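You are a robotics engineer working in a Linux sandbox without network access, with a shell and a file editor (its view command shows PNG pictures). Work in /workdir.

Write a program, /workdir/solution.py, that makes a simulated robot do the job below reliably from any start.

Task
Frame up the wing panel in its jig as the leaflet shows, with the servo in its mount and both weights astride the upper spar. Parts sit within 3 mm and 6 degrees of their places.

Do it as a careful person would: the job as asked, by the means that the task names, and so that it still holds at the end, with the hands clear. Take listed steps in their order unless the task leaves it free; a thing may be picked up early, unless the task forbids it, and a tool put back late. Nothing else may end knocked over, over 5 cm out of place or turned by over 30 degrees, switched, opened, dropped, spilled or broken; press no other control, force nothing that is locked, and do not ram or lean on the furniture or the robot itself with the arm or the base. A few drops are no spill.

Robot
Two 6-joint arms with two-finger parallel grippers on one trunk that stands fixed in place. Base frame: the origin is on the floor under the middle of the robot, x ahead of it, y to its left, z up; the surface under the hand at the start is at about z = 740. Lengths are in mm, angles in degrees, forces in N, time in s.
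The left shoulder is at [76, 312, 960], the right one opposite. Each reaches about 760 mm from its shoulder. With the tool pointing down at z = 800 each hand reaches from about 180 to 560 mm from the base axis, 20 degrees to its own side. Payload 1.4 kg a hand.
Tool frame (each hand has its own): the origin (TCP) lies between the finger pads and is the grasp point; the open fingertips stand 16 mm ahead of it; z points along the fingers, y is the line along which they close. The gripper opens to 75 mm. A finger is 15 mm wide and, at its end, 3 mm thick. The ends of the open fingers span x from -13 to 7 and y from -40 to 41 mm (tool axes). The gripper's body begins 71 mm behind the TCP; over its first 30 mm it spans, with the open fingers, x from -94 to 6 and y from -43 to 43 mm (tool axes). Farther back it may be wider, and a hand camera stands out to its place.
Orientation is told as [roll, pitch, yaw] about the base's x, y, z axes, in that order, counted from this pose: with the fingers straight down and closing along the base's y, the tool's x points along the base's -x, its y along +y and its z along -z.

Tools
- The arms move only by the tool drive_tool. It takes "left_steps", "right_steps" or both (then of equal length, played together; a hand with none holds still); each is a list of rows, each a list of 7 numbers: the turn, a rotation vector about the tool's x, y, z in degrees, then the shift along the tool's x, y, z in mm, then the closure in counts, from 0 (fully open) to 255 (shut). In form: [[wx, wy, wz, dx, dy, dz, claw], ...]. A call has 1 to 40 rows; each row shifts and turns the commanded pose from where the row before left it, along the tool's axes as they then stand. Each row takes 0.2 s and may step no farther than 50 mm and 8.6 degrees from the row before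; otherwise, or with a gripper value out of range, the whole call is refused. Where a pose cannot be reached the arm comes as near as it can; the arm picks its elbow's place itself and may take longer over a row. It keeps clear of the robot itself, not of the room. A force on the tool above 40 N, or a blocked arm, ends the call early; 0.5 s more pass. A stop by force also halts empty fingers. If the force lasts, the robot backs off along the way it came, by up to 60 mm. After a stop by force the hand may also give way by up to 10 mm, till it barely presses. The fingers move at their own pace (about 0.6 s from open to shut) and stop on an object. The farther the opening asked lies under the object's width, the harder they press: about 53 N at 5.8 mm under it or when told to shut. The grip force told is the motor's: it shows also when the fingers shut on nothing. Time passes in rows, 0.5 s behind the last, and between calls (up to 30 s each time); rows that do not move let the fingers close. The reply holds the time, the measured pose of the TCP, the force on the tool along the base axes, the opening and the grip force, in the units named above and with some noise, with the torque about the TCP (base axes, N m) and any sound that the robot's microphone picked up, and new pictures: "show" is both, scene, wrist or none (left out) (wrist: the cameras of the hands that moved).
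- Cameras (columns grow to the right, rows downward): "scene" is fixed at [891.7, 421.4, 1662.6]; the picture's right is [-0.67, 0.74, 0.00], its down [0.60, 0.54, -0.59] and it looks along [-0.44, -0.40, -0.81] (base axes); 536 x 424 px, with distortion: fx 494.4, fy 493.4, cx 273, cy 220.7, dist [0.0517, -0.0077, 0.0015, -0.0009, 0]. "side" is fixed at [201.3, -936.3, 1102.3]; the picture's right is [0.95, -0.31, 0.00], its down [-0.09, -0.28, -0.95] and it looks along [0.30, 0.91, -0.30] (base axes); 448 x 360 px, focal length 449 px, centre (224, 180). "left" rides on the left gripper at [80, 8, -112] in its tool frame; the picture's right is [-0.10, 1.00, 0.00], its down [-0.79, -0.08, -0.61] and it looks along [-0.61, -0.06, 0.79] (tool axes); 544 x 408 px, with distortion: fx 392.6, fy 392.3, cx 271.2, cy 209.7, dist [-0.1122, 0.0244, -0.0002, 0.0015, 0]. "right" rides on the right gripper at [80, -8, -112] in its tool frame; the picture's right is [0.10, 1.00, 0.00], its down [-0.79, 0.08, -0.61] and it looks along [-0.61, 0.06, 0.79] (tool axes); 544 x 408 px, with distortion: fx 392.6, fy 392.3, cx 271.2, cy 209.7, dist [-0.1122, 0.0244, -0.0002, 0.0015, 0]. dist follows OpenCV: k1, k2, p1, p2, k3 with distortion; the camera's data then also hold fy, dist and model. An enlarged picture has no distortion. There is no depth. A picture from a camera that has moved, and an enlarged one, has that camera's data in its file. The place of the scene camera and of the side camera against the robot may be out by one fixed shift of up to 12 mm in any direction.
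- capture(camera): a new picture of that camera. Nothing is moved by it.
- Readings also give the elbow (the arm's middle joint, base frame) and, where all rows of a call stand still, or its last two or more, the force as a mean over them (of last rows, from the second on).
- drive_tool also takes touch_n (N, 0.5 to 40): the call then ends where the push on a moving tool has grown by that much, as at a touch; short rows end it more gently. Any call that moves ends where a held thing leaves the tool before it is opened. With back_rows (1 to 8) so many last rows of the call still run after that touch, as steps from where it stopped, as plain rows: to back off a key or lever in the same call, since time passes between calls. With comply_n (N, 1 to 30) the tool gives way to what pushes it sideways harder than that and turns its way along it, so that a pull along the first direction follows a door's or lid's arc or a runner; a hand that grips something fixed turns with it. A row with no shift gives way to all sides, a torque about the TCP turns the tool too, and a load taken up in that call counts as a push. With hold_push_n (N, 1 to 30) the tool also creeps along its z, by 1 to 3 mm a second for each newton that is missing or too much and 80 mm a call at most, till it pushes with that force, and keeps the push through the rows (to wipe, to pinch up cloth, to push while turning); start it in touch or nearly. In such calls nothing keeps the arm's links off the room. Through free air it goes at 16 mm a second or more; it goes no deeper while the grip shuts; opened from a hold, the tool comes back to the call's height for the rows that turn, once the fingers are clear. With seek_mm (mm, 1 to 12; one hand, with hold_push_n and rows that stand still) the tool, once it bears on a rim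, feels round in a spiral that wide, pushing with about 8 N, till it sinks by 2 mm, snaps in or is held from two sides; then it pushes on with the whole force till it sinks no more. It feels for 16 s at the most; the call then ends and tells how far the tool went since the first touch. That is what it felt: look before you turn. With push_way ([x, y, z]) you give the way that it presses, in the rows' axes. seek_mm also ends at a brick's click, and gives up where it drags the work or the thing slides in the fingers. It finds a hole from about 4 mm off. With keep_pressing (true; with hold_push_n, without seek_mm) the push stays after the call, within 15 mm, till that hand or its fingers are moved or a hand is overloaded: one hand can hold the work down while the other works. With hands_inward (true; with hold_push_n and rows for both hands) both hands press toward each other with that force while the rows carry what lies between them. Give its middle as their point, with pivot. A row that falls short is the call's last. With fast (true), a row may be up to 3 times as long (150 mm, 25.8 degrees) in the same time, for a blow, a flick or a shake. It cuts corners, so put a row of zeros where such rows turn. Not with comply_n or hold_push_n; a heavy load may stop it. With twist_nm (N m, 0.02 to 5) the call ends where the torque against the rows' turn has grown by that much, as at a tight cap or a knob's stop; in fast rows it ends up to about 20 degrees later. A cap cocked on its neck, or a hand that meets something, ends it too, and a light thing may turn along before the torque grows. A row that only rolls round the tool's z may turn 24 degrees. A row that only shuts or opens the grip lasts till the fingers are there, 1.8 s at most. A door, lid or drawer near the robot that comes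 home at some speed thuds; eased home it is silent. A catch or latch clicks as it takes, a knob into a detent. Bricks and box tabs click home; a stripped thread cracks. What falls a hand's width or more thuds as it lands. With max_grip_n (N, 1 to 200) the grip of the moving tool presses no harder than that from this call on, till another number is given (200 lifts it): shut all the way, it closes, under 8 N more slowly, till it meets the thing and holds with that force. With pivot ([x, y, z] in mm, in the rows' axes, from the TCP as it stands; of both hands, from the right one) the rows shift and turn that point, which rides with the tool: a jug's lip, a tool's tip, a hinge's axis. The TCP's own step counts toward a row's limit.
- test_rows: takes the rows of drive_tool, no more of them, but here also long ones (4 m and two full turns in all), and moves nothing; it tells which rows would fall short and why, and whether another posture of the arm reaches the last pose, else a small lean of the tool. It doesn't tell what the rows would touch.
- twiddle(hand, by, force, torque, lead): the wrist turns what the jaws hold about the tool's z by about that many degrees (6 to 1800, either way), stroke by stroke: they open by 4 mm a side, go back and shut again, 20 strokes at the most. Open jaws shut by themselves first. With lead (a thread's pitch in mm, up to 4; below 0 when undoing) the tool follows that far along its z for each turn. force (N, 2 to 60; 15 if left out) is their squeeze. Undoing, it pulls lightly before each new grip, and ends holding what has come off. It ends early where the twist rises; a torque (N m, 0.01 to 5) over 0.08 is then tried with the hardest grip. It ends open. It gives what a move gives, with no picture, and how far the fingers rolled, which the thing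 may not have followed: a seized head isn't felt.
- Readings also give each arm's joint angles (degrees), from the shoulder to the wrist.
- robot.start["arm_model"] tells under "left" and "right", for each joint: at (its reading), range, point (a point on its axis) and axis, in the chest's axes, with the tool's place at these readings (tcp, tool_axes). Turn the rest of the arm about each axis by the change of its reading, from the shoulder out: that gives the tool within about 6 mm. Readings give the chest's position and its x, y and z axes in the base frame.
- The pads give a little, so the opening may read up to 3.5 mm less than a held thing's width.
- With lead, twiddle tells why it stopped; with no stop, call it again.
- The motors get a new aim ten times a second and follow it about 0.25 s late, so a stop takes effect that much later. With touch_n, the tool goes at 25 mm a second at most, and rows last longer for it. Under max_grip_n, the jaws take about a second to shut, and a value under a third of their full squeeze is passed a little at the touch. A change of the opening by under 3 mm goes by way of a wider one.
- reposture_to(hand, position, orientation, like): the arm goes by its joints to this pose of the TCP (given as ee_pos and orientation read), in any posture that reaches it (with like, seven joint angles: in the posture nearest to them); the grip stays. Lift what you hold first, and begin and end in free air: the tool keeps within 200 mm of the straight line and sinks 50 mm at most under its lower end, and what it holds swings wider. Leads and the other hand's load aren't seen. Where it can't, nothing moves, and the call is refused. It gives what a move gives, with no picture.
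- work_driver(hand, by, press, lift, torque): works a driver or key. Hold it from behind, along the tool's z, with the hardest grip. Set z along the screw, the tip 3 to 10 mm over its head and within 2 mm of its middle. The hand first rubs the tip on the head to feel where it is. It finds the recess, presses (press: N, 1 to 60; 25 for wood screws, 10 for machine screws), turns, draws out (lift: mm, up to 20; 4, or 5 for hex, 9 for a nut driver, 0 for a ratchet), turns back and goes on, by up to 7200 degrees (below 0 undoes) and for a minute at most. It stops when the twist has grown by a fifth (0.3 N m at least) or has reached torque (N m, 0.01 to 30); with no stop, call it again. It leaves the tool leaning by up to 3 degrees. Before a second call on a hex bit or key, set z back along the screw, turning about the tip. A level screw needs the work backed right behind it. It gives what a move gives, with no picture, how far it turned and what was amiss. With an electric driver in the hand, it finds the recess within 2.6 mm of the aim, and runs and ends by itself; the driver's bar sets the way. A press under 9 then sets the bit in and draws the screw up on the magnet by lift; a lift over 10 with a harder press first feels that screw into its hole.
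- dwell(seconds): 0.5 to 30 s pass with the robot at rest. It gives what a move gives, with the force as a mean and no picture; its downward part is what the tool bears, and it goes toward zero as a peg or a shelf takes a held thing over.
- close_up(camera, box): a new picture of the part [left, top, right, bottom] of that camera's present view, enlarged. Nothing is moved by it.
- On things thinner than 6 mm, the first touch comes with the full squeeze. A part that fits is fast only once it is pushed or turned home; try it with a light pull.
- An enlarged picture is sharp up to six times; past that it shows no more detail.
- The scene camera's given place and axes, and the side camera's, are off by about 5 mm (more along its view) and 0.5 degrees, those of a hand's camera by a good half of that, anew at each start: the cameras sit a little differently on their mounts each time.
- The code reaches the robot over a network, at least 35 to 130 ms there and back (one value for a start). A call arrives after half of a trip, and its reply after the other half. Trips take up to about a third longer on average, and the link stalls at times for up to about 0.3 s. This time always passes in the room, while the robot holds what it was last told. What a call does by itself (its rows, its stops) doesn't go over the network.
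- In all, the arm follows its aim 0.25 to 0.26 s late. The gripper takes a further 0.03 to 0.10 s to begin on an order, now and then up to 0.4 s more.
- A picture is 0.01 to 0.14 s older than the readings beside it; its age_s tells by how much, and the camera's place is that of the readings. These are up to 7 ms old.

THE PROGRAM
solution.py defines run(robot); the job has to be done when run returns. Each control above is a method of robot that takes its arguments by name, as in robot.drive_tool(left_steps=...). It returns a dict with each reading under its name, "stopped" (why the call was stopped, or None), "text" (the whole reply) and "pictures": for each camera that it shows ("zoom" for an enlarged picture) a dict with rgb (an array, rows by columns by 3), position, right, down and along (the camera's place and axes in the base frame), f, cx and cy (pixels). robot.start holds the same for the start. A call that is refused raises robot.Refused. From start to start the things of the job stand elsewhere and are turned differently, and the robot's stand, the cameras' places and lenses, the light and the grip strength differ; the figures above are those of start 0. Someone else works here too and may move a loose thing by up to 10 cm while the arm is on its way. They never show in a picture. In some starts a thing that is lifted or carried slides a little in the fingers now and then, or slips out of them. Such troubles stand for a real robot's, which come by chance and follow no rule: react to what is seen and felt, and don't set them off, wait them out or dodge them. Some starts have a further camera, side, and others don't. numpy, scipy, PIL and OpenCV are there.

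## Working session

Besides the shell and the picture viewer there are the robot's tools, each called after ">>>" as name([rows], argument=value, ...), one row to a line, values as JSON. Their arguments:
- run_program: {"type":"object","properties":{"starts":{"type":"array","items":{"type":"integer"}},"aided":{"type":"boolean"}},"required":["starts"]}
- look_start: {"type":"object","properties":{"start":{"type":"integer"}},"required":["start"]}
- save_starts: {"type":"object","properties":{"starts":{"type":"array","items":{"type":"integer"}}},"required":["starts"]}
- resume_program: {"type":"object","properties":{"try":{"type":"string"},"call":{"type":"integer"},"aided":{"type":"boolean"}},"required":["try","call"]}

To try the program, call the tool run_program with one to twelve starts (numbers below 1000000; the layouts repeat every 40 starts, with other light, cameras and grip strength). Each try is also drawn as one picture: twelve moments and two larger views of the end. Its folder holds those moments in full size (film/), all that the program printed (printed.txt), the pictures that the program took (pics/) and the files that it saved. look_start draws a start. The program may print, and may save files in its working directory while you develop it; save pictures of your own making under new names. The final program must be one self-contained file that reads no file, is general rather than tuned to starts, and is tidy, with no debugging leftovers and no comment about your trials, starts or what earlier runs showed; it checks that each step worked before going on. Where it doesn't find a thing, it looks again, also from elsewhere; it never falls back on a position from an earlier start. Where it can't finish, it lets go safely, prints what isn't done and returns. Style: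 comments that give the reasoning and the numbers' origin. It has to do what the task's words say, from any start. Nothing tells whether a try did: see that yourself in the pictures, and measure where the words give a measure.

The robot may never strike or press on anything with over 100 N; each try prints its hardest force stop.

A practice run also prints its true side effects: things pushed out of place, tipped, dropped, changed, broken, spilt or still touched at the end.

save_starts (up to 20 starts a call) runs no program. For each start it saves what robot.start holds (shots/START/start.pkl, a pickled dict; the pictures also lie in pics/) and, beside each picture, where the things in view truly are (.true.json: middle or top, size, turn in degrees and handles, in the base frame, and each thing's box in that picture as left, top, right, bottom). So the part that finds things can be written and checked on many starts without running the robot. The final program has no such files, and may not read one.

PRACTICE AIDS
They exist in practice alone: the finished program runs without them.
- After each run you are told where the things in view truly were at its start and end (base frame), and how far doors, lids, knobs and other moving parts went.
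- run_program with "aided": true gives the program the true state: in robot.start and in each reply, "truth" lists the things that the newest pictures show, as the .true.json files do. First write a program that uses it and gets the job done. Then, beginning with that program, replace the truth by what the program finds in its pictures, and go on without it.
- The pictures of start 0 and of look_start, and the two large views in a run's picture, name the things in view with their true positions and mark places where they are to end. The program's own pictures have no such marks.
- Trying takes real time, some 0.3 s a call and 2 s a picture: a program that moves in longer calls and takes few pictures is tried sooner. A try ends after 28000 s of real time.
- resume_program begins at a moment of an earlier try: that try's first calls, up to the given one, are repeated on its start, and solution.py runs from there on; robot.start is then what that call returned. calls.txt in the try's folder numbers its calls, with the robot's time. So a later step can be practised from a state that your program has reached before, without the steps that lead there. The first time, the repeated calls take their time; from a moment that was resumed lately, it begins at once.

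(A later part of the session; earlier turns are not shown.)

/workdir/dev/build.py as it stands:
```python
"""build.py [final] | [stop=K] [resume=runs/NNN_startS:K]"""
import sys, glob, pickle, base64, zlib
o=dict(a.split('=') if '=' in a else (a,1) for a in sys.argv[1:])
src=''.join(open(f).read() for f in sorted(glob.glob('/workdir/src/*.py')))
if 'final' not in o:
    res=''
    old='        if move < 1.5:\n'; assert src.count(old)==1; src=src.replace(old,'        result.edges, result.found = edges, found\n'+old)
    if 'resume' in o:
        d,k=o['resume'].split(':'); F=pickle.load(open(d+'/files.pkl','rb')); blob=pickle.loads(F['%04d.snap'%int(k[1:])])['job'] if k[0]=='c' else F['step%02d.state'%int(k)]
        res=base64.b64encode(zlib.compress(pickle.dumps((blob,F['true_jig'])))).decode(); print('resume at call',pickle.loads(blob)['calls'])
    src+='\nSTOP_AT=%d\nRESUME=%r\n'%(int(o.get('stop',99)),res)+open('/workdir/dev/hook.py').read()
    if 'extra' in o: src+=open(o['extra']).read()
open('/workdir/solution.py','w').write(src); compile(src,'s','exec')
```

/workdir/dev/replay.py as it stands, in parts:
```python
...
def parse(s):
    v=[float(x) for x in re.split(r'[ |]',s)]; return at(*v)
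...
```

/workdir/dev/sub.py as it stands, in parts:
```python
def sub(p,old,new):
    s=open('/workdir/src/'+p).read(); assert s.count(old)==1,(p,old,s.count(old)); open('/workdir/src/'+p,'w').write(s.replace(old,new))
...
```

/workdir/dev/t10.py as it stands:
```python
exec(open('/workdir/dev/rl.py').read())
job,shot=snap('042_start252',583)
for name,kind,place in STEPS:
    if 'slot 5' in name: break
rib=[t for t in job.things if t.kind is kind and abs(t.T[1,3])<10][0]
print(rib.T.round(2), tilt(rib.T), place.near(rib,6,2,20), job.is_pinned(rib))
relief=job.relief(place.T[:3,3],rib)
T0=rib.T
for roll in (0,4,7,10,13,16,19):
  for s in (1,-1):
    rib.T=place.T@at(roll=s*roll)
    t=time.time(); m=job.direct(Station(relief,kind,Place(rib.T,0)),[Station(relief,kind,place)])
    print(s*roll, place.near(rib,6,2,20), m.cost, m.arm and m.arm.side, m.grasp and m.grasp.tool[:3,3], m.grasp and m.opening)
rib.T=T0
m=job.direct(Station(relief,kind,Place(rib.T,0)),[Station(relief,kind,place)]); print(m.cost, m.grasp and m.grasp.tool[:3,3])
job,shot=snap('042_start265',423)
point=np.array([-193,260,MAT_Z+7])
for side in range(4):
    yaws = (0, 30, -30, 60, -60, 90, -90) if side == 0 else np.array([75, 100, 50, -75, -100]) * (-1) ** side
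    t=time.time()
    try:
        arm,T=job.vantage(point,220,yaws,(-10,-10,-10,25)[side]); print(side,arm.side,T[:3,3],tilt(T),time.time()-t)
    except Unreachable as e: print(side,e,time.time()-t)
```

```bash
cd /workdir && cat > /tmp/e2.py <<'E'
exec(open('/workdir/dev/sub.py').read())
sub('65_finding.py', '''            yaws = (0, 30, -30, 60, -60, 90, -90) if side == 0 else np.array([75, 100, 50, -75, -100]) * (-1) ** side
''', '''            across = np.array([75, 100, 50, -75, -100, 125, -125]) * (-1) ** side
            yaws = (0, 30, -30, 60, -60, 90, -90) if side == 0 else across
''')
E
python3 /tmp/e2.py; sed -i 's/\[75, 100, 50, -75, -100\]/[75, 100, 50, -75, -100,125,-125]/' dev/t10.py; python3 dev/t10.py | tail -4; bash dev/lg.sh 042_start252 385 469 | cut -c1-170 | grep -v " look " | grep -v "test every" | tail -95
```

```text
0 left [-125.15  261.12  102.39] 140.00000000000003 0.011185884475708008
1 right [-155.94  210.3   106.61] 159.99999999999997 0.012245893478393555
2 right [-155.94  210.3   106.61] 159.99999999999997 0.011064767837524414
3 right [-155.94  210.3   106.61] 159.99999999999997 0.017866849899291992
398 find -> T
398 FIND
399 play r 36 tool (-149.6 -400.2 170.5|0.0 -40.0 43.1) w 74.6 F [-0.2 0.5 -0.2] 
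401 play l 23 tool (30.4 462.6 80.3|-0.1 -9.7 -0.1) w 0.0 F [-1.5 -1.6 0. ] 
402 identify weight margin T 1 9 1.00 155 (54.0 470.1 -25.9|-0.2 0.1 152.8) 
402 find -> T
402 FIND
403 play l 23 tool (-200.4 11.5 80.9|0.1 -10.0 0) w 0.0 F [-0.7 2.1 0.2] 
405 identify weight margin T 1 10 0.99 151 (-189.3 17.0 -13.9|-0.2 0.1 9.2) 
405 find -> T
405 PLAN mount left tip [-0. -0.4 6.1] from (-108.9 426.2 6.0|0.2 -25.2 -5.0) to (-150.0 -37.3 6.0|0.0 -25.0 -90.0) cost 4.0 final False open 48 48
405 PICK
406 play l 28 tool (-108.6 425.3 78.2|-0.1 -25.4 -4.6) w 48.6 F [-1.1 -0.9 1.4] 
408 play l 7 tool (-108.8 426.6 24.3|0.1 -25.3 -5.0) w 48.6 F [0.2 -1.4 2.3] 
409 locate l mount T 0.98 101 [99|99] (-101.2 425.1 -14.0|0.1 0.1 84.9) 
411 play l 9 tool (-108.9 426.6 6.1|0.1 -25.2 -5.0) w 48.6 F [-0.4 -0.9 0.4] 
412 locate l mount T 0.98 100 [98|84] (-101.2 425.2 -14.0|0.2 0.1 85.1) 
413 play l 3 tool (-109.7 426.0 5.9|-0.1 -24.9 -4.9) w 31.4 F [-2.3 -0.3 -0.4] 
413 PUT
414 play l 38 w 31.3 F [-0.7 2.1 0. ] held (-148.3 -44.3 60.0|-0.3 -0.1 0.4)
415 play l 4 w 31.3 F [1.9 -2.6 0.9] held (-148.8 -45.1 38.9|0.0 -0.4 0.1)
416 load own T 0.88 72 (-147.0 -43.3 39.7|-0.1 -0.6 -0.1) slid [0.4 -0.1 0.2 0.1 -0.3 0. ] 
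417 load side T 0.99 88 [87|87] (-146.9 -44.0 39.2|0.1 -0.6 -0.1) slid [0.2 -0.4 0.8] 
417 LINE_UP
418 play l 25 w 31.3 F [-0.9 1.9 0.3] held (-152.8 -45.4 -8.0|0 0.2 -0.1)
419 load own T 0.91 74 (-152.2 -45.2 -8.3|-0.1 -0.1 -0.2) slid [0.4 -0. 0.2 0. -0.3 -0. ] 
420 play l 7 w 31.3 F [-1. 1.4 0.1] held (-151.0 -44.1 -7.0|0.1 0 0)
421 play l 11 w 31.3 F [2.1 -0.7 3. ] held (-152.4 -44.5 -15.2|0.3 0.4 0.1)
421 LET_GO
422 play l 3 tool (-152.6 -35.7 5.7|-0.2 -25.0 -89.7) w 48.2 F [-0.6 1.7 -1.2] 
422 put -> T
423 play l 8 tool (-154.2 -35.3 33.0|-0.4 -24.7 -89.7) w 48.2 F [-3.3 5.2 -0.4] 
423 miss 3.1 F 6.2
423 CHECK
424 locate r mount T 0.97 119 [9|115] (-153.4 -43.1 -14.0|-0.1 0.1 0.3) 
426 play l 26 tool (-187.1 -20.5 84.2|-0.2 -20.2 -35.0) w 0.0 F [1.2 -6.2 0.1] 
427 locate l mount T 0.90 120 [106|112] (-153.0 -42.9 -13.9|-0.2 0.2 0) 
427 PLAN mount right tip [0. 0.2 6. ] from (-152.9 -47.0 7.6|0.2 -9.8 89.9) to (5.0 -23.1 31.5|0.0 -10.0 90.0) cost 4.5 final T open 48 37
427 PICK
428 play l 29 tool (-149.0 398.9 172.9|0.4 -40.3 -42.9) w 74.7 F [1.1 0.2 0.7] 
430 play r 33 tool (-152.5 -46.4 25.1|0.1 -10.0 89.7) w 47.2 F [0.5 0. 2.5] 
431 locate r mount T 0.98 114 [112|112] (-153.6 -43.5 -13.7|0.5 1.1 0.7) 
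432 play r 8 tool (-153.8 -48.2 6.7|1.2 -10.5 90.5) w 47.2 F [-2.4 -0.8 1.3] 
433 locate r mount T 0.89 99 [87|87] (-153.3 -43.6 -13.9|0.2 -0.2 0.4) 
434 play r 3 tool (-154.2 -47.6 7.0|1.2 -10.4 90.9) w 31.4 F [-0.5 0.2 1.6] 
434 PUT
435 play r 30 w 31.5 F [-4.3 -0.9 0.4] held (4.2 -18.5 36.5|-0.1 0.0 0.0)
436 load own T 0.93 78 (4.4 -18.2 37.3|0.0 -1.6 0.5) slid [1.4 -0.3 -0.7 -0. 0. 0.8] 
437 load side T 0.92 54 [49|43] (4.4 -17.8 37.3|-0.2 -1.6 0.5) slid [0.2 -0.4 0.1] 
437 LINE_UP
438 play r 7 w 31.5 F [-2.2 0.1 0.6] held (7.9 -16.0 25.5|5.9 -6.0 -0.1)
439 load own T 0.93 81 (7.5 -15.6 26.4|5.7 -5.5 0.4) slid [0.6 -0. -0.9 -0. 0.2 -0. ] 
440 play r 27 w 31.5 F [-0.9 -0.2 0.1] held (3.7 -18.6 9.9|0.0 0.1 -0.1)
440 IS_HOME
441 load own T 0.91 80 (3.8 -20.3 10.4|0.1 0.1 0.0) slid [0.6 -0.1 -1.1 0.3 0.2 -0.2] 
442 load side T 0.96 64 [61|61] (3.8 -20.3 10.5|-0.2 0.1 0.0) slid [0.3 -0. -0. ] 
442 is_home -> T
442 LET_GO
443 play r 3 tool (4.9 -24.1 33.0|0.7 -10.2 89.0) w 37.6 F [0.2 0.1 0.4] 
443 put -> T
444 play r 8 tool (3.7 -24.6 62.5|0.9 -10.3 88.9) w 37.6 F [-0.5 -0.5 -2.6] 
444 CHECK
445 locate l mount T 0.81 79 [61|65] (4.3 -20.3 10.1|-1.1 0.1 -0.7) 
445 STEP 16 servo pics 203
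445 PLAN servo right tip [0. 0.4 18.6] from (-219.8 -110.2 8.4|0.1 15.2 33.6) to (5.0 -21.3 40.1|0.0 15.0 -90.0) cost 4.5 final T open 28 28
445 PICK
447 play r 32 tool (-219.8 -109.4 27.9|0.2 15.1 33.4) w 28.4 F [-1.7 0.5 2.3] 
448 locate r servo T 0.80 66 [50|50] (-221.2 -112.2 -28.7|0.7 0.6 124.7) 
450 play r 10 tool (-220.1 -110.2 4.7|-0.4 15.7 34.7) w 28.4 F [-2.1 -0.8 1.4] 
451 locate r servo T 0.81 61 [47|50] (-220.2 -111.5 -28.6|0.3 1.7 124.4) 
452 play r 3 tool (-220.0 -110.0 4.5|-0.4 15.9 34.6) w 11.5 F [-2.3 -1.1 1.1] 
452 PUT
454 play r 50 w 11.5 F [3.2 -0.5 0.4] held (6.8 -17.9 61.1|0.1 -0.3 -0.1)
455 play r 4 w 11.5 F [2.8 0.2 0.5] held (4.8 -20.4 37.2|-0.2 -0.1 0)
456 load own T 1.00 50 (4.1 -18.3 37.3|1.3 0.5 0.6) slid [0.7 1.4 -0.4 0.4 0.1 1.3] 
457 load side T 0.83 40 [32|30] (4.1 -18.8 39.5|-0.3 0.6 0.6) slid [-1.6 0.6 -2.1] 
457 LINE_UP
458 play r 9 w 11.5 F [0.5 -1. 1. ] held (8.0 -17.8 26.9|8.2 -15.6 -1.1)
459 load own T 0.98 42 (7.9 -16.7 27.5|8.3 -16.4 -1.3) slid [-0.1 -0. -0.4 -0. 0.2 0. ] 
460 play r 31 w 11.5 F [0.8 0.2 2.9] held (4.6 -20.9 4.6|-0.7 0.2 0)
460 IS_HOME
461 load own T 0.98 53 (3.4 -21.3 2.1|-0.5 0.6 0) slid [0.4 0.2 -0.2 -1.3 0.1 3.2] 
462 load side T 0.66 23 [11|17] (3.4 -20.3 5.1|0.7 0.6 0) slid [1.2 1.3 -2.8] 
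462 is_home -> T
462 LET_GO
463 play r 3 tool (3.7 -21.7 37.8|-0.4 15.3 -90.4) w 28.3 F [-0.3 0.2 0.8] 
463 put -> T
464 play r 8 tool (3.4 -22.3 66.8|-0.7 15.3 -90.6) w 28.3 F [-0.3 0.9 -1. ] 
464 CHECK
465 locate l servo T 0.85 45 [37|-4] (3.4 -20.2 4.2|-6.4 -0.5 0.7) 
466 play r 24 tool (-17.5 -5.8 115.8|-0.2 -10.1 -35.1) w 0.0 F [-0.1 -0.2 0.1] 
467 locate r servo T 0.95 79 [75|51] (3.1 -19.3 5.3|-2.1 -0.7 1.8) 
467 STEP 17 weight by the root pics 212
467 PLAN weight right tip [0. 0.5 12. ] from (-188.7 13.4 13.6|0.1 -9.8 99.2) to (-25.0 91.3 45.5|0.0 -10.0 90.0) cost 1.2 final T open 52 52
467 PICK
```

```bash
cd /workdir && sed -n 1,112p src/30_models.py
```

```text
# ======================================================================================
# Models, measured from close-ups.  The jig's frame has its origin on the plate under the
# middle of the fifth rib, x along the chord toward the trailing edge, y toward the root.
# Each part is drawn as it lies in the finished panel, with its origin on its underside.
# ======================================================================================

SLOTS = 152 - 38. * np.arange(9)         # y of the nine ribs, from the root
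SPAR_X, CARBON_X = -25., (-55., 32.)
MAT_Z, TABLE_Z = -14., -26.
TABLE_X, TABLE_Y = (-240., 175.), (-680., 640.)      # up to the leaflet, and to the wall at the root end
RACK_X, RACK_SLOTS = 35., 201 + 28. * np.arange(9)     # the rack for ribs, on the mat beyond the root
LANE_X, LANE_Z, LANES = -35., -2., (-222., -259., -296., -333., -370., -414.)      # the rack for strips
HALF_SPAN, FENCE_TOP = 156., 26.


def clip(middle, inner, height):
    """The outlines of a clip's two jaws; their chamfers take a part that is up to 1.6 mm off."""
    jaw = (inner, 0), (inner + 5, 0), (inner + 5, height), (inner + 1.2, height), (inner, height - 2.5)
    return [[(middle + s * across, z) for across, z in jaw] for s in (-1, 1)]


def rib_clips(y, paint):
    return [prism(jaw, 0, x - 6, x + 6, paint) for jaw in clip(y, 2.4, 7.6) for x in (-43, 55)]


def jig_solid():
    """The jig and the two racks that are fixed beside it."""
    pieces = [box((-102, 122), (-175, 175), (MAT_Z, 0), 'plate'), box((-90, 110), (164.7, 172), (0, .1), 'red')]
    pieces += [jaw for y in SLOTS for jaw in rib_clips(y, 'blue')]
    pieces += [prism(jaw, 1, y - 6, y + 6, 'blue') for jaw in clip(SPAR_X, 4.4, 5.5) for y in (133, -95)]
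    for s in (-1, 1):
        pieces += [box(x, (95 * s - 12, 95 * s + 12), (0, 6), 'blue') for x in ((-93.8, -87.8), (101.8, 107.8))]
        fence = (156.8, 0), (164.7, 0), (164.7, FENCE_TOP), (158.9, FENCE_TOP), (156.8, 19)
        pieces.append(prism([(s * y, z) for y, z in fence], 0, -90, 110, 'spruce'))
        pieces.append(box((LANE_X + 100 * s - 6, LANE_X + 100 * s + 6), (-434, -205), (MAT_Z, LANE_Z), 'spruce'))
    pieces += [moved(jaw, at(RACK_X, 0, MAT_Z)) for y in RACK_SLOTS for jaw in rib_clips(y, 'spruce')]
    return union(pieces)


def mat_solid():
    mat = box((-200, 130), (-440, 450), (TABLE_Z, MAT_Z), 'brown')
    mat.paints[1] = PAINT['mat']
    return mat


RIB_TOP = np.array([(-75, 12.8), (-67, 18.7), (-58.4, 21.7), (-51.6, 24.3), (-40, 27.1), (-29.4, 27.6),
                    (-20.6, 27.6), (-5, 27), (15, 23.7), (28.6, 20.4), (35.4, 18.8), (75, 7.8)])
NOTCH_FLOORS = {CARBON_X[0]: 17.2, SPAR_X: 20., CARBON_X[1]: 13.7}
RECESS_X, RECESS_FLOOR = 5., 18.         # the orange ribs' seat for the mount


def rib_height(x):
    return np.interp(x, *RIB_TOP.T)


def rib_solid(paint):
    """Every notch is 0.8 mm wider than what goes into it."""
    cuts = [(x, 4.4 if x == SPAR_X else 3.4, floor) for x, floor in NOTCH_FLOORS.items()]
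    cuts += [(RECESS_X, 16.4, RECESS_FLOOR)] * (paint == 'orange')
    pieces = [[(x, z)] for x, z in RIB_TOP if all(abs(x - middle) > half + .1 for middle, half, _ in cuts)]
    for middle, half, floor in cuts:
        a, b = middle - half, middle + half
        pieces.append([(a, rib_height(a)), (a, floor), (b, floor), (b, rib_height(b))])
    under = [(75, 0), (SPAR_X + 4.4, 0), (SPAR_X + 4.4, 8.3), (SPAR_X - 4.4, 8.3), (SPAR_X - 4.4, 0), (-75, 0)]
    return prism(sum(sorted(pieces), []) + under, 1, -2, 2, paint)


def mount_solid():
    """A flange 32 x 42 x 3 on a body 32 x 33 x 8, with a hole 12.8 x 23.8."""
    side = [(-16.5, 0), (16.5, 0), (16.5, 8), (21, 8), (21, 11), (-21, 11), (-21, 8), (-16.5, 8)]
    end = [(11.9, 0), (16.5, 0), (16.5, 8), (21, 8), (21, 11), (11.9, 11)]
    return union([prism(side, 0, *x, 'red') for x in ((-16, -6.4), (6.4, 16))]
                 + [prism([(s * y, z) for y, z in end], 0, -6.4, 6.4, 'red') for s in (-1, 1)])


def servo_solid():
    """Body, two tabs, the label, and the hub toward -y with its white horn."""
    hub = [(5.5 * np.cos(a), 5.5 * np.sin(a) - 5.7) for a in np.arange(12) * 30 * DEG]
    return union([box((-6, 6), (-11.5, 11.5), (0, 22.3), 'black'), prism(hub, 2, 22.3, 25.5, 'black'),
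                  box((-2, 2), (-8.1, 7.1), (25.5, 26.8), 'white'),
                  box((-6.05, -6), (-9.2, 9.2), (4, 10), 'spruce')]
                 + [box((-6, 6), y, (15.3, 16.8), 'black') for y in ((-16, -11.5), (11.5, 16))])


def weight_solid():
    """The chamfers of its groove look darker than the faces beside them."""
    side = (4.6, 10), (4.6, 1.6), (6.2, 0), (18, 0), (18, 26)
    weight = prism([*side, *[(-x, z) for x, z in side[::-1]]], 1, -13, 13, 'brass')
    weight.paints[abs(weight.normals[:, 0] * weight.normals[:, 2]) > .1] = PAINT['bevel']
    return weight


def fingers_solid(opening, paint='robot'):
    """The two fingers in the tool's frame: z, x from and to, and thickness, from the tip back."""
    rings = (16, -8, 5, 2.9), (-15.5, -29.5, 8.5, 6.1), (-57, -47, 9, 23)
    return union([loft([[(x, s * (opening / 2 + y), z) for x, y in ((b, 0), (b, t), (a, .8 * t), (a, 0))]
                        for z, a, b, t in rings], paint) for s in (-1, 1)])


JIG, MAT = jig_solid(), mat_solid()
CLIPS = np.array([(x, y + s, 5) for y in SLOTS for x in (-43, 55) for s in (-5, 5)]
                 + [(SPAR_X + s, y, 4) for y in (133, -95) for s in (-7, 7)]
                 + [(x, y, 4) for x in (-91, 105) for y in (-95, 95)])      # middles of the blue pieces
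CHEST_FRONT, CHEST_TOP = 157., 867.      # the plate that bears the shoulders (base frame), as test_rows bounds it
CHEST = box((-100, CHEST_FRONT + 2), (-465, 465), (800, CHEST_TOP), 'robot')
WRIST = union([box((-50, 12), (-72, 72), (-100, -56), 'robot'), box((-105, -50), (-50, 50), (-100, -62), 'robot'),
               box((-80, -8), (-36, 36), (-270, -100), 'robot')])
FINGERTIP = at(-1.5, 0, 16)              # the middle of the fingers' ends in the tool's frame
FINGER_POINTS = fingers_solid(1e-3).edge_points(1.5)
BODY_POINTS = union([WRIST, box((70, 106), (-22, 22), (-141, -105), 'robot')]).edge_points(25)     # with the camera
HAND_OUTLINE = np.vstack([fingers_solid(50).corners, BODY_POINTS])
```

```bash
cd /workdir && awk 'length>120' src/*.py; python3 dev/build.py final && python3 -c "import ast;ast.parse(open('solution.py').read())" && wc -l solution.py && grep -n -i "hook\|Dev\b\|open(\|pickle\|truth" solution.py | head; cp solution.py dev/final_043.py
```

```text
2488 solution.py
```

>>> run_program(starts=[300,301,302,303,304,305,306,307,308,309,310,311])

```text
start 300: the program ran to its end; ended at 1376 s after 678 calls; force stops 0; side effects: none; picture: runs/043_start300/film.png
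truly, at the start (base frame, mm): brown root rib middle [552.0, 197.0, 766.0], turned -90.0 degrees; brown root rib middle [552.0, 337.0, 766.0], turned -90.0 degrees; balsa rib middle [552.0, 365.0, 766.0], turned -90.0 degrees; balsa rib middle [552.0, 141.0, 766.0], turned -90.0 degrees; orange servo rib middle [552.0, 281.0, 766.0], turned -90.0 degrees; orange servo rib middle [552.0, 169.0, 766.0], turned -90.0 degrees; balsa rib middle [552.0, 253.0, 766.0], turned -90.0 degrees; balsa rib middle [552.0, 309.0, 766.0], turned -90.0 degrees; balsa rib middle [552.0, 225.0, 766.0], turned -90.0 degrees; spruce spar middle [482.0, -282.0, 768.0], turned 0.0 degrees; spruce spar middle [482.0, -356.0, 768.0], turned 0.0 degrees; carbon spar middle [482.0, -319.0, 767.0], turned 0.0 degrees; carbon spar middle [482.0, -393.0, 767.0], turned 0.0 degrees; leading edge strip middle [482.0, -430.0, 770.0], turned 0.0 degrees; trailing edge strip middle [482.0, -474.0, 768.0], turned 0.0 degrees; servo mount middle [367.0, 241.0, 757.0], turned 26.0 degrees
truly, at the end (base frame, mm): brown root rib middle [517.0, 92.0, 780.0], turned -90.0 degrees; brown root rib middle [517.0, 54.0, 780.0], turned -90.0 degrees; balsa rib middle [517.0, 16.0, 780.0], turned -90.0 degrees; balsa rib middle [516.0, -212.0, 780.0], turned -90.0 degrees; orange servo rib middle [517.0, -60.0, 780.0], turned -90.0 degrees; orange servo rib middle [517.0, -98.0, 780.0], turned -90.0 degrees; balsa rib middle [516.0, -136.0, 780.0], turned -90.0 degrees; balsa rib middle [517.0, -22.0, 780.0], turned -90.0 degrees; balsa rib middle [516.0, -174.0, 780.0], turned -90.0 degrees; spruce spar middle [492.0, -60.0, 770.0], turned 90.0 degrees; spruce spar middle [491.0, -60.0, 790.0], turned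 90.0 degrees; carbon spar middle [462.0, -60.0, 786.0], turned 90.0 degrees; carbon spar middle [549.0, -59.0, 783.0], turned 90.0 degrees; leading edge strip middle [436.0, -60.0, 772.0], turned -90.0 degrees; trailing edge strip middle [606.0, -59.0, 770.0], turned -90.0 degrees; servo mount middle [522.0, -79.0, 781.0], turned -90.0 degrees
The panel is framed up.

start 301: the program ran to its end; ended at 1086 s after 545 calls; force stops 0; side effects: none; picture: runs/043_start301/film.png
truly, at the start (base frame, mm): brown root rib middle [452.0, 147.0, 766.0], turned -90.0 degrees; brown root rib middle [452.0, 287.0, 766.0], turned -90.0 degrees; balsa rib middle [452.0, 315.0, 766.0], turned -90.0 degrees; balsa rib middle [452.0, 91.0, 766.0], turned -90.0 degrees; orange servo rib middle [452.0, 231.0, 766.0], turned -90.0 degrees; orange servo rib middle [452.0, 119.0, 766.0], turned -90.0 degrees; balsa rib middle [452.0, 203.0, 766.0], turned -90.0 degrees; balsa rib middle [452.0, 259.0, 766.0], turned -90.0 degrees; balsa rib middle [452.0, 175.0, 766.0], turned -90.0 degrees; spruce spar middle [382.0, -332.0, 768.0], turned 0.0 degrees; spruce spar middle [382.0, -406.0, 768.0], turned 0.0 degrees; carbon spar middle [382.0, -369.0, 767.0], turned 0.0 degrees; carbon spar middle [382.0, -443.0, 767.0], turned 0.0 degrees; leading edge strip middle [382.0, -480.0, 770.0], turned 0.0 degrees; trailing edge strip middle [382.0, -524.0, 768.0], turned 0.0 degrees; servo mount middle [306.0, 125.0, 757.0], turned -47.0 degrees
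truly, at the end (base frame, mm): brown root rib middle [417.0, 42.0, 780.0], turned -90.0 degrees; brown root rib middle [416.0, 4.0, 780.0], turned -90.0 degrees; balsa rib middle [416.0, -34.0, 780.0], turned -90.0 degrees; balsa rib middle [416.0, -262.0, 780.0], turned -90.0 degrees; orange servo rib middle [417.0, -110.0, 780.0], turned -90.0 degrees; orange servo rib middle [417.0, -148.0, 780.0], turned -90.0 degrees; balsa rib middle [416.0, -186.0, 780.0], turned -90.0 degrees; balsa rib middle [416.0, -72.0, 780.0], turned -90.0 degrees; balsa rib middle [416.0, -224.0, 780.0], turned -90.0 degrees; spruce spar middle [392.0, -110.0, 770.0], turned 90.0 degrees; spruce spar middle [391.0, -110.0, 790.0], turned 90.0 degrees; carbon spar middle [361.0, -110.0, 786.0], turned 90.0 degrees; carbon spar middle [448.0, -110.0, 783.0], turned 90.0 degrees; leading edge strip middle [335.0, -109.0, 772.0], turned -90.0 degrees; trailing edge strip middle [506.0, -111.0, 770.0], turned -90.0 degrees; servo mount middle [422.0, -128.0, 781.0], turned -90.0 degrees
the carbon spar is not seen in the fingers
The panel is framed up.

start 302: the program ran to its end; ended at 1265 s after 635 calls; force stops 0; side effects: none; picture: runs/043_start302/film.png
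truly, at the start (base frame, mm): brown root rib middle [552.0, 147.0, 766.0], turned -90.0 degrees; brown root rib middle [552.0, 287.0, 766.0], turned -90.0 degrees; balsa rib middle [552.0, 315.0, 766.0], turned -90.0 degrees; balsa rib middle [552.0, 91.0, 766.0], turned -90.0 degrees; orange servo rib middle [552.0, 231.0, 766.0], turned -90.0 degrees; orange servo rib middle [552.0, 119.0, 766.0], turned -90.0 degrees; balsa rib middle [552.0, 203.0, 766.0], turned -90.0 degrees; balsa rib middle [552.0, 259.0, 766.0], turned -90.0 degrees; balsa rib middle [552.0, 175.0, 766.0], turned -90.0 degrees; spruce spar middle [482.0, -332.0, 768.0], turned 0.0 degrees; spruce spar middle [482.0, -406.0, 768.0], turned 0.0 degrees; carbon spar middle [482.0, -369.0, 767.0], turned 0.0 degrees; carbon spar middle [482.0, -443.0, 767.0], turned 0.0 degrees; leading edge strip middle [482.0, -480.0, 770.0], turned 0.0 degrees; trailing edge strip middle [482.0, -524.0, 768.0], turned 0.0 degrees; servo mount middle [359.0, -213.0, 757.0], turned -3.0 degrees
truly, at the end (base frame, mm): brown root rib middle [516.0, 43.0, 780.0], turned -90.0 degrees; brown root rib middle [516.0, 5.0, 780.0], turned -90.0 degrees; balsa rib middle [516.0, -34.0, 780.0], turned -90.0 degrees; balsa rib middle [516.0, -262.0, 780.0], turned -90.0 degrees; orange servo rib middle [516.0, -109.0, 780.0], turned -90.0 degrees; orange servo rib middle [516.0, -147.0, 780.0], turned -90.0 degrees; balsa rib middle [516.0, -186.0, 780.0], turned -90.0 degrees; balsa rib middle [516.0, -71.0, 780.0], turned -90.0 degrees; balsa rib middle [516.0, -224.0, 780.0], turned -90.0 degrees; spruce spar middle [492.0, -110.0, 770.0], turned 90.0 degrees; spruce spar middle [491.0, -109.0, 790.0],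 turned 90.0 degrees; carbon spar middle [461.0, -109.0, 786.0], turned 90.0 degrees; carbon spar middle [548.0, -109.0, 783.0], turned 90.0 degrees; leading edge strip middle [435.0, -109.0, 772.0], turned -90.0 degrees; trailing edge strip middle [606.0, -109.0, 770.0], turned -90.0 degrees; servo mount middle [521.0, -128.0, 781.0], turned 90.0 degrees
The panel is framed up.

start 303: the program ran to its end; ended at 1220 s after 605 calls; force stops 0; side effects: none; picture: runs/043_start303/film.png
truly, at the start (base frame, mm): brown root rib middle [452.0, 147.0, 766.0], turned -90.0 degrees; brown root rib middle [452.0, 287.0, 766.0], turned -90.0 degrees; balsa rib middle [452.0, 315.0, 766.0], turned -90.0 degrees; balsa rib middle [452.0, 91.0, 766.0], turned -90.0 degrees; orange servo rib middle [452.0, 231.0, 766.0], turned -90.0 degrees; orange servo rib middle [452.0, 119.0, 766.0], turned -90.0 degrees; balsa rib middle [452.0, 203.0, 766.0], turned -90.0 degrees; balsa rib middle [452.0, 259.0, 766.0], turned -90.0 degrees; balsa rib middle [452.0, 175.0, 766.0], turned -90.0 degrees; spruce spar middle [382.0, -332.0, 768.0], turned 0.0 degrees; spruce spar middle [382.0, -406.0, 768.0], turned 0.0 degrees; carbon spar middle [382.0, -369.0, 767.0], turned 0.0 degrees; carbon spar middle [382.0, -443.0, 767.0], turned 0.0 degrees; leading edge strip middle [382.0, -480.0, 770.0], turned 0.0 degrees; trailing edge strip middle [382.0, -524.0, 768.0], turned 0.0 degrees; servo mount middle [330.0, 144.0, 757.0], turned -79.0 degrees
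truly, at the end (base frame, mm): brown root rib middle [417.0, 42.0, 780.0], turned -90.0 degrees; brown root rib middle [417.0, 4.0, 780.0], turned -90.0 degrees; balsa rib middle [417.0, -34.0, 780.0], turned -90.0 degrees; balsa rib middle [416.0, -262.0, 780.0], turned -90.0 degrees; orange servo rib middle [417.0, -110.0, 780.0], turned -90.0 degrees; orange servo rib middle [417.0, -148.0, 780.0], turned -90.0 degrees; balsa rib middle [417.0, -186.0, 780.0], turned -90.0 degrees; balsa rib middle [417.0, -72.0, 780.0], turned -90.0 degrees; balsa rib middle [416.0, -224.0, 780.0], turned -90.0 degrees; spruce spar middle [392.0, -109.0, 770.0], turned 90.0 degrees; spruce spar middle [392.0, -109.0, 790.0], turned 90.0 degrees; carbon spar middle [362.0, -109.0, 786.0], turned 90.0 degrees; carbon spar middle [449.0, -109.0, 783.0], turned 90.0 degrees; leading edge strip middle [336.0, -109.0, 772.0], turned -90.0 degrees; trailing edge strip middle [506.0, -110.0, 770.0], turned -90.0 degrees; servo mount middle [421.0, -129.0, 781.0], turned -90.0 degrees
The panel is framed up.

start 304: the program ran to its end; ended at 1009 s after 513 calls; force stops 0; side effects: none; picture: runs/043_start304/film.png
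truly, at the start (base frame, mm): brown root rib middle [552.0, 247.0, 766.0], turned -90.0 degrees; brown root rib middle [552.0, 387.0, 766.0], turned -90.0 degrees; balsa rib middle [552.0, 415.0, 766.0], turned -90.0 degrees; balsa rib middle [552.0, 191.0, 766.0], turned -90.0 degrees; orange servo rib middle [552.0, 331.0, 766.0], turned -90.0 degrees; orange servo rib middle [552.0, 219.0, 766.0], turned -90.0 degrees; balsa rib middle [552.0, 303.0, 766.0], turned -90.0 degrees; balsa rib middle [552.0, 359.0, 766.0], turned -90.0 degrees; balsa rib middle [552.0, 275.0, 766.0], turned -90.0 degrees; spruce spar middle [482.0, -232.0, 768.0], turned 0.0 degrees; spruce spar middle [482.0, -306.0, 768.0], turned 0.0 degrees; carbon spar middle [482.0, -269.0, 767.0], turned 0.0 degrees; carbon spar middle [482.0, -343.0, 767.0], turned 0.0 degrees; leading edge strip middle [482.0, -380.0, 770.0], turned 0.0 degrees; trailing edge strip middle [482.0, -424.0, 768.0], turned 0.0 degrees; servo mount middle [344.0, 319.0, 757.0], turned 109.0 degrees
truly, at the end (base frame, mm): brown root rib middle [517.0, 143.0, 780.0], turned -90.0 degrees; brown root rib middle [517.0, 105.0, 780.0], turned -90.0 degrees; balsa rib middle [517.0, 66.0, 780.0], turned -90.0 degrees; balsa rib middle [517.0, -162.0, 780.0], turned -90.0 degrees; orange servo rib middle [517.0, -10.0, 780.0], turned -90.0 degrees; orange servo rib middle [517.0, -48.0, 780.0], turned -90.0 degrees; balsa rib middle [517.0, -86.0, 780.0], turned -90.0 degrees; balsa rib middle [517.0, 28.0, 780.0], turned -90.0 degrees; balsa rib middle [517.0, -124.0, 780.0], turned -90.0 degrees; spruce spar middle [492.0, -10.0, 770.0], turned 90.0 degrees; spruce spar middle [492.0, -10.0, 790.0], turned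 90.0 degrees; carbon spar middle [462.0, -9.0, 786.0], turned 90.0 degrees; carbon spar middle [549.0, -9.0, 783.0], turned 90.0 degrees; leading edge strip middle [435.0, -10.0, 772.0], turned -90.0 degrees; trailing edge strip middle [606.0, -9.0, 770.0], turned -90.0 degrees; servo mount middle [523.0, -29.0, 781.0], turned 90.0 degrees
The panel is framed up.

start 305: the program ran to its end; ended at 2871 s after 1126 calls; force stops 0; side effects: none; picture: runs/043_start305/film.png
truly, at the start (base frame, mm): brown root rib middle [402.0, 147.0, 766.0], turned -90.0 degrees; brown root rib middle [402.0, 287.0, 766.0], turned -90.0 degrees; balsa rib middle [402.0, 315.0, 766.0], turned -90.0 degrees; balsa rib middle [402.0, 91.0, 766.0], turned -90.0 degrees; orange servo rib middle [402.0, 231.0, 766.0], turned -90.0 degrees; orange servo rib middle [402.0, 119.0, 766.0], turned -90.0 degrees; balsa rib middle [402.0, 203.0, 766.0], turned -90.0 degrees; balsa rib middle [402.0, 259.0, 766.0], turned -90.0 degrees; balsa rib middle [402.0, 175.0, 766.0], turned -90.0 degrees; spruce spar middle [332.0, -332.0, 768.0], turned 0.0 degrees; spruce spar middle [332.0, -406.0, 768.0], turned 0.0 degrees; carbon spar middle [332.0, -369.0, 767.0], turned 0.0 degrees; carbon spar middle [332.0, -443.0, 767.0], turned 0.0 degrees; leading edge strip middle [332.0, -480.0, 770.0], turned 0.0 degrees; trailing edge strip middle [332.0, -524.0, 768.0], turned 0.0 degrees; servo mount middle [173.0, 150.0, 757.0], turned -88.0 degrees
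truly, at the end (base frame, mm): brown root rib middle [366.0, 42.0, 780.0], turned -90.0 degrees; brown root rib middle [366.0, 4.0, 780.0], turned -90.0 degrees; balsa rib middle [366.0, -34.0, 780.0], turned -90.0 degrees; balsa rib middle [366.0, -262.0, 780.0], turned -90.0 degrees; orange servo rib middle [366.0, -110.0, 780.0], turned -90.0 degrees; orange servo rib middle [366.0, -148.0, 780.0], turned -90.0 degrees; balsa rib middle [366.0, -186.0, 780.0], turned -90.0 degrees; balsa rib middle [366.0, -72.0, 780.0], turned -90.0 degrees; balsa rib middle [366.0, -224.0, 780.0], turned -90.0 degrees; spruce spar middle [342.0, -110.0, 770.0], turned 90.0 degrees; spruce spar middle [341.0, -110.0, 790.0], turned 90.0 degrees; carbon spar middle [311.0, -110.0, 786.0], turned 90.0 degrees; carbon spar middle [398.0, -109.0, 783.0], turned 90.0 degrees; leading edge strip middle [285.0, -110.0, 772.0], turned -90.0 degrees; trailing edge strip middle [456.0, -110.0, 770.0], turned -90.0 degrees; servo mount middle [215.0, -127.0, 757.0], turned -89.0 degrees
no hand can look at [-220.    0.  -14.]
no hand can look at [-220.  150.  -14.]
no hand can look at [-220. -150.  -14.]
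no hand can look at [-220.  300.  -14.]
no hand can look at [-220. -300.  -14.]
no hand can look at [-220.  450.  -14.]
no hand can grip the mount as it seems to lie
no hand can grip the mount as it seems to lie
no hand can grip the mount as it seems to lie
the left arm would come too near the robot itself
the left arm would come too near the robot itself
the left arm would come too near the robot itself
the left arm would come too near the robot itself
the left arm would come too near the robot itself
the mount would not go in
the left arm would come too near the robot itself
the left arm would come too near the robot itself
the left arm would come too near the robot itself
the mount would not go in
the left arm would come too near the robot itself
the mount would not go in
the left arm was held up
the left arm would come too near the robot itself
the left arm was held up
the left arm was held up
the left arm was held up
the left arm was held up
the left arm was held up
the left arm was held up
the mount would not go in
the left arm was held up
Not done: brown rib in slot 1, servo mount, servo, weight by the root, weight by the tip

start 306: the program ran to its end; ended at 1652 s after 829 calls; force stops 0; side effects: none; picture: runs/043_start306/film.png
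truly, at the start (base frame, mm): brown root rib middle [402.0, 147.0, 766.0], turned -90.0 degrees; brown root rib middle [402.0, 287.0, 766.0], turned -90.0 degrees; balsa rib middle [402.0, 315.0, 766.0], turned -90.0 degrees; balsa rib middle [402.0, 91.0, 766.0], turned -90.0 degrees; orange servo rib middle [402.0, 231.0, 766.0], turned -90.0 degrees; orange servo rib middle [402.0, 119.0, 766.0], turned -90.0 degrees; balsa rib middle [402.0, 203.0, 766.0], turned -90.0 degrees; balsa rib middle [402.0, 259.0, 766.0], turned -90.0 degrees; balsa rib middle [402.0, 175.0, 766.0], turned -90.0 degrees; spruce spar middle [332.0, -332.0, 768.0], turned 0.0 degrees; spruce spar middle [332.0, -406.0, 768.0], turned 0.0 degrees; carbon spar middle [332.0, -369.0, 767.0], turned 0.0 degrees; carbon spar middle [332.0, -443.0, 767.0], turned 0.0 degrees; leading edge strip middle [332.0, -480.0, 770.0], turned 0.0 degrees; trailing edge strip middle [332.0, -524.0, 768.0], turned 0.0 degrees; servo mount middle [176.0, -69.0, 757.0], turned -164.0 degrees
truly, at the end (base frame, mm): brown root rib middle [367.0, 42.0, 780.0], turned -90.0 degrees; brown root rib middle [367.0, 4.0, 780.0], turned -90.0 degrees; balsa rib middle [367.0, -34.0, 780.0], turned -90.0 degrees; balsa rib middle [366.0, -262.0, 780.0], turned -90.0 degrees; orange servo rib middle [366.0, -110.0, 780.0], turned -90.0 degrees; orange servo rib middle [366.0, -148.0, 780.0], turned -90.0 degrees; balsa rib middle [366.0, -186.0, 780.0], turned -90.0 degrees; balsa rib middle [367.0, -72.0, 780.0], turned -90.0 degrees; balsa rib middle [366.0, -224.0, 780.0], turned -90.0 degrees; spruce spar middle [342.0, -110.0, 770.0], turned 90.0 degrees; spruce spar middle [342.0, -110.0, 790.0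], turned 90.0 degrees; carbon spar middle [312.0, -110.0, 786.0], turned 90.0 degrees; carbon spar middle [399.0, -110.0, 783.0], turned 90.0 degrees; leading edge strip middle [285.0, -110.0, 772.0], turned -90.0 degrees; trailing edge strip middle [456.0, -109.0, 770.0], turned -90.0 degrees; servo mount middle [371.0, -129.0, 781.0], turned -90.0 degrees
no hand can look at [-220.    0.  -14.]
no hand can look at [-220.  150.  -14.]
no hand can look at [-220. -150.  -14.]
no hand can look at [-220.  300.  -14.]
no hand can look at [-220. -300.  -14.]
no hand can look at [-220.  450.  -14.]
the left arm would come too near the robot itself
the right arm stopped short: out of reach
The panel is framed up.

start 307: the program ran to its end; ended at 2067 s after 897 calls; force stops 0; side effects: none; picture: runs/043_start307/film.png
truly, at the start (base frame, mm): brown root rib middle [502.0, 197.0, 766.0], turned -90.0 degrees; brown root rib middle [502.0, 337.0, 766.0], turned -90.0 degrees; balsa rib middle [502.0, 365.0, 766.0], turned -90.0 degrees; balsa rib middle [502.0, 141.0, 766.0], turned -90.0 degrees; orange servo rib middle [502.0, 281.0, 766.0], turned -90.0 degrees; orange servo rib middle [502.0, 169.0, 766.0], turned -90.0 degrees; balsa rib middle [502.0, 253.0, 766.0], turned -90.0 degrees; balsa rib middle [502.0, 309.0, 766.0], turned -90.0 degrees; balsa rib middle [502.0, 225.0, 766.0], turned -90.0 degrees; spruce spar middle [432.0, -282.0, 768.0], turned 0.0 degrees; spruce spar middle [432.0, -356.0, 768.0], turned 0.0 degrees; carbon spar middle [432.0, -319.0, 767.0], turned 0.0 degrees; carbon spar middle [432.0, -393.0, 767.0], turned 0.0 degrees; leading edge strip middle [452.0, -560.0, 746.0], turned -7.0 degrees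; trailing edge strip middle [432.0, -474.0, 768.0], turned 0.0 degrees; servo mount middle [259.0, 93.0, 754.0], turned 118.0 degrees
truly, at the end (base frame, mm): brown root rib middle [468.0, 92.0, 780.0], turned -90.0 degrees; brown root rib middle [467.0, 54.0, 780.0], turned -90.0 degrees; balsa rib middle [468.0, 16.0, 780.0], turned -90.0 degrees; balsa rib middle [468.0, -212.0, 780.0], turned -90.0 degrees; orange servo rib middle [468.0, -60.0, 780.0], turned -90.0 degrees; orange servo rib middle [468.0, -98.0, 780.0], turned -90.0 degrees; balsa rib middle [468.0, -136.0, 780.0], turned -90.0 degrees; balsa rib middle [468.0, -22.0, 780.0], turned -90.0 degrees; balsa rib middle [468.0, -174.0, 780.0], turned -90.0 degrees; spruce spar middle [442.0, -60.0, 770.0], turned 90.0 degrees; spruce spar middle [443.0, -60.0, 790.0], turned 90.0 degrees; carbon spar middle [413.0, -60.0, 786.0], turned 90.0 degrees; carbon spar middle [500.0, -60.0, 783.0], turned 90.0 degrees; leading edge strip middle [386.0, -60.0, 772.0], turned -90.0 degrees; trailing edge strip middle [556.0, -60.0, 770.0], turned -90.0 degrees; servo mount middle [473.0, -79.0, 781.0], turned 90.0 degrees
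the servo is not where it was
The panel is framed up.

start 308: the program ran to its end; ended at 1004 s after 525 calls; force stops 0; side effects: none; picture: runs/043_start308/film.png
truly, at the start (base frame, mm): brown root rib middle [502.0, 197.0, 766.0], turned -90.0 degrees; brown root rib middle [502.0, 337.0, 766.0], turned -90.0 degrees; balsa rib middle [502.0, 365.0, 766.0], turned -90.0 degrees; balsa rib middle [502.0, 141.0, 766.0], turned -90.0 degrees; orange servo rib middle [502.0, 281.0, 766.0], turned -90.0 degrees; orange servo rib middle [502.0, 169.0, 766.0], turned -90.0 degrees; balsa rib middle [502.0, 253.0, 766.0], turned -90.0 degrees; balsa rib middle [502.0, 309.0, 766.0], turned -90.0 degrees; balsa rib middle [502.0, 225.0, 766.0], turned -90.0 degrees; spruce spar middle [432.0, -282.0, 768.0], turned 0.0 degrees; spruce spar middle [432.0, -356.0, 768.0], turned 0.0 degrees; carbon spar middle [432.0, -319.0, 767.0], turned 0.0 degrees; carbon spar middle [432.0, -393.0, 767.0], turned 0.0 degrees; leading edge strip middle [432.0, -430.0, 770.0], turned 0.0 degrees; trailing edge strip middle [432.0, -474.0, 768.0], turned 0.0 degrees; servo mount middle [254.0, -152.0, 752.0], turned -81.0 degrees
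truly, at the end (base frame, mm): brown root rib middle [467.0, 92.0, 780.0], turned -90.0 degrees; brown root rib middle [467.0, 54.0, 780.0], turned -90.0 degrees; balsa rib middle [467.0, 16.0, 780.0], turned -90.0 degrees; balsa rib middle [467.0, -212.0, 780.0], turned -90.0 degrees; orange servo rib middle [467.0, -60.0, 780.0], turned -90.0 degrees; orange servo rib middle [466.0, -98.0, 780.0], turned -90.0 degrees; balsa rib middle [467.0, -136.0, 780.0], turned -90.0 degrees; balsa rib middle [467.0, -22.0, 780.0], turned -90.0 degrees; balsa rib middle [467.0, -174.0, 780.0], turned -90.0 degrees; spruce spar middle [442.0, -60.0, 770.0], turned 90.0 degrees; spruce spar middle [442.0, -59.0, 790.0], turned 90.0 degrees; carbon spar middle [412.0, -59.0, 786.0], turned 90.0 degrees; carbon spar middle [499.0, -59.0, 783.0], turned 90.0 degrees; leading edge strip middle [385.0, -59.0, 772.0], turned -90.0 degrees; trailing edge strip middle [556.0, -60.0, 770.0], turned -90.0 degrees; servo mount middle [472.0, -79.0, 781.0], turned -90.0 degrees
The panel is framed up.

start 309: the program ran to its end; ended at 1784 s after 820 calls; force stops 0; side effects: none; picture: runs/043_start309/film.png
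truly, at the start (base frame, mm): brown root rib middle [452.0, 197.0, 766.0], turned -90.0 degrees; brown root rib middle [452.0, 337.0, 766.0], turned -90.0 degrees; balsa rib middle [452.0, 365.0, 766.0], turned -90.0 degrees; balsa rib middle [452.0, 141.0, 766.0], turned -90.0 degrees; orange servo rib middle [452.0, 281.0, 766.0], turned -90.0 degrees; orange servo rib middle [452.0, 169.0, 766.0], turned -90.0 degrees; balsa rib middle [452.0, 253.0, 766.0], turned -90.0 degrees; balsa rib middle [452.0, 309.0, 766.0], turned -90.0 degrees; balsa rib middle [452.0, 225.0, 766.0], turned -90.0 degrees; spruce spar middle [382.0, -282.0, 768.0], turned 0.0 degrees; spruce spar middle [382.0, -356.0, 768.0], turned 0.0 degrees; carbon spar middle [382.0, -319.0, 767.0], turned 0.0 degrees; carbon spar middle [382.0, -393.0, 767.0], turned 0.0 degrees; leading edge strip middle [382.0, -430.0, 770.0], turned 0.0 degrees; trailing edge strip middle [382.0, -474.0, 768.0], turned 0.0 degrees; servo mount middle [249.0, 79.0, 757.0], turned -32.0 degrees
truly, at the end (base frame, mm): brown root rib middle [416.0, 93.0, 780.0], turned -90.0 degrees; brown root rib middle [416.0, 55.0, 780.0], turned -90.0 degrees; balsa rib middle [416.0, 16.0, 780.0], turned -90.0 degrees; balsa rib middle [416.0, -212.0, 780.0], turned -90.0 degrees; orange servo rib middle [416.0, -60.0, 780.0], turned -90.0 degrees; orange servo rib middle [416.0, -98.0, 780.0], turned -90.0 degrees; balsa rib middle [416.0, -136.0, 780.0], turned -90.0 degrees; balsa rib middle [416.0, -22.0, 780.0], turned -90.0 degrees; balsa rib middle [416.0, -174.0, 780.0], turned -90.0 degrees; spruce spar middle [392.0, -60.0, 770.0], turned 90.0 degrees; spruce spar middle [391.0, -59.0, 790.0], turned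 90.0 degrees; carbon spar middle [361.0, -59.0, 786.0], turned 90.0 degrees; carbon spar middle [448.0, -59.0, 783.0], turned 90.0 degrees; leading edge strip middle [335.0, -60.0, 772.0], turned -90.0 degrees; trailing edge strip middle [506.0, -60.0, 770.0], turned -90.0 degrees; servo mount middle [421.0, -78.0, 781.0], turned -90.0 degrees
The panel is framed up.

start 310: the program ran to its end; ended at 548 s after 267 calls; force stops 0; side effects: none; picture: runs/043_start310/film.png
truly, at the start (base frame, mm): brown root rib middle [502.0, 247.0, 766.0], turned -90.0 degrees; brown root rib middle [502.0, 387.0, 766.0], turned -90.0 degrees; balsa rib middle [502.0, 415.0, 766.0], turned -90.0 degrees; balsa rib middle [502.0, 191.0, 766.0], turned -90.0 degrees; orange servo rib middle [502.0, 331.0, 766.0], turned -90.0 degrees; orange servo rib middle [502.0, 219.0, 766.0], turned -90.0 degrees; balsa rib middle [502.0, 303.0, 766.0], turned -90.0 degrees; balsa rib middle [502.0, 359.0, 766.0], turned -90.0 degrees; balsa rib middle [502.0, 275.0, 766.0], turned -90.0 degrees; spruce spar middle [432.0, -232.0, 768.0], turned 0.0 degrees; spruce spar middle [432.0, -306.0, 768.0], turned 0.0 degrees; carbon spar middle [432.0, -269.0, 767.0], turned 0.0 degrees; carbon spar middle [432.0, -343.0, 767.0], turned 0.0 degrees; leading edge strip middle [432.0, -380.0, 770.0], turned 0.0 degrees; trailing edge strip middle [432.0, -424.0, 768.0], turned 0.0 degrees; servo mount middle [273.0, 245.0, 757.0], turned 51.0 degrees
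truly, at the end (base frame, mm): brown root rib middle [467.0, 143.0, 780.0], turned -90.0 degrees; brown root rib middle [468.0, 104.0, 780.0], turned -90.0 degrees; balsa rib middle [468.0, 66.0, 780.0], turned -90.0 degrees; balsa rib middle [467.0, -162.0, 780.0], turned -90.0 degrees; orange servo rib middle [467.0, -9.0, 780.0], turned -90.0 degrees; orange servo rib middle [467.0, -47.0, 780.0], turned -90.0 degrees; balsa rib middle [467.0, -85.0, 780.0], turned -90.0 degrees; balsa rib middle [468.0, 28.0, 780.0], turned -90.0 degrees; balsa rib middle [467.0, -123.0, 780.0], turned -90.0 degrees; spruce spar middle [442.0, -10.0, 770.0], turned 90.0 degrees; spruce spar middle [432.0, -306.0, 768.0], turned 0.0 degrees; carbon spar middle [432.0, -269.0, 767.0], turned 0.0 degrees; carbon spar middle [432.0, -343.0, 767.0], turned 0.0 degrees; leading edge strip middle [386.0, -16.0, 786.0], turned -89.0 degrees; trailing edge strip middle [432.0, -424.0, 768.0], turned 0.0 degrees; servo mount middle [273.0, 245.0, 757.0], turned 51.0 degrees
the left arm stopped short: stopped in row 7 (left hand): the held thing left the tool; the commanded pose is now the measured one
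the leading edge has left the fingers
the leading edge is out of place under other parts
Not done: leading edge, trailing edge, front carbon spar, rear carbon spar, upper spar, servo mount, servo, weight by the root, weight by the tip

start 311: the program ran to its end; ended at 1113 s after 534 calls; force stops 0; side effects: none; picture: runs/043_start311/film.png
truly, at the start (base frame, mm): brown root rib middle [502.0, 297.0, 766.0], turned -90.0 degrees; brown root rib middle [502.0, 437.0, 766.0], turned -90.0 degrees; balsa rib middle [502.0, 465.0, 766.0], turned -90.0 degrees; balsa rib middle [502.0, 241.0, 766.0], turned -90.0 degrees; orange servo rib middle [502.0, 381.0, 766.0], turned -90.0 degrees; orange servo rib middle [502.0, 269.0, 766.0], turned -90.0 degrees; balsa rib middle [502.0, 353.0, 766.0], turned -90.0 degrees; balsa rib middle [502.0, 409.0, 766.0], turned -90.0 degrees; balsa rib middle [502.0, 325.0, 766.0], turned -90.0 degrees; spruce spar middle [432.0, -182.0, 768.0], turned 0.0 degrees; spruce spar middle [432.0, -256.0, 768.0], turned 0.0 degrees; carbon spar middle [432.0, -219.0, 767.0], turned 0.0 degrees; carbon spar middle [432.0, -293.0, 767.0], turned 0.0 degrees; leading edge strip middle [497.0, -495.0, 746.0], turned -160.0 degrees; trailing edge strip middle [432.0, -374.0, 768.0], turned 0.0 degrees; servo mount middle [302.0, -47.0, 757.0], turned 131.0 degrees
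truly, at the end (base frame, mm): brown root rib middle [466.0, 193.0, 780.0], turned -90.0 degrees; brown root rib middle [466.0, 154.0, 780.0], turned -90.0 degrees; balsa rib middle [466.0, 116.0, 780.0], turned -90.0 degrees; balsa rib middle [467.0, -112.0, 780.0], turned -90.0 degrees; orange servo rib middle [466.0, 40.0, 780.0], turned -90.0 degrees; orange servo rib middle [466.0, 2.0, 780.0], turned -90.0 degrees; balsa rib middle [466.0, -36.0, 780.0], turned -90.0 degrees; balsa rib middle [466.0, 78.0, 780.0], turned -90.0 degrees; balsa rib middle [467.0, -74.0, 780.0], turned -90.0 degrees; spruce spar middle [442.0, 41.0, 770.0], turned 90.0 degrees; spruce spar middle [442.0, 40.0, 790.0], turned 90.0 degrees; carbon spar middle [412.0, 40.0, 786.0], turned 90.0 degrees; carbon spar middle [499.0, 41.0, 783.0], turned 90.0 degrees; leading edge strip middle [385.0, 41.0, 772.0], turned -90.0 degrees; trailing edge strip middle [556.0, 41.0, 770.0], turned -90.0 degrees; servo mount middle [472.0, 21.0, 781.0], turned 90.0 degrees
The panel is framed up.
```

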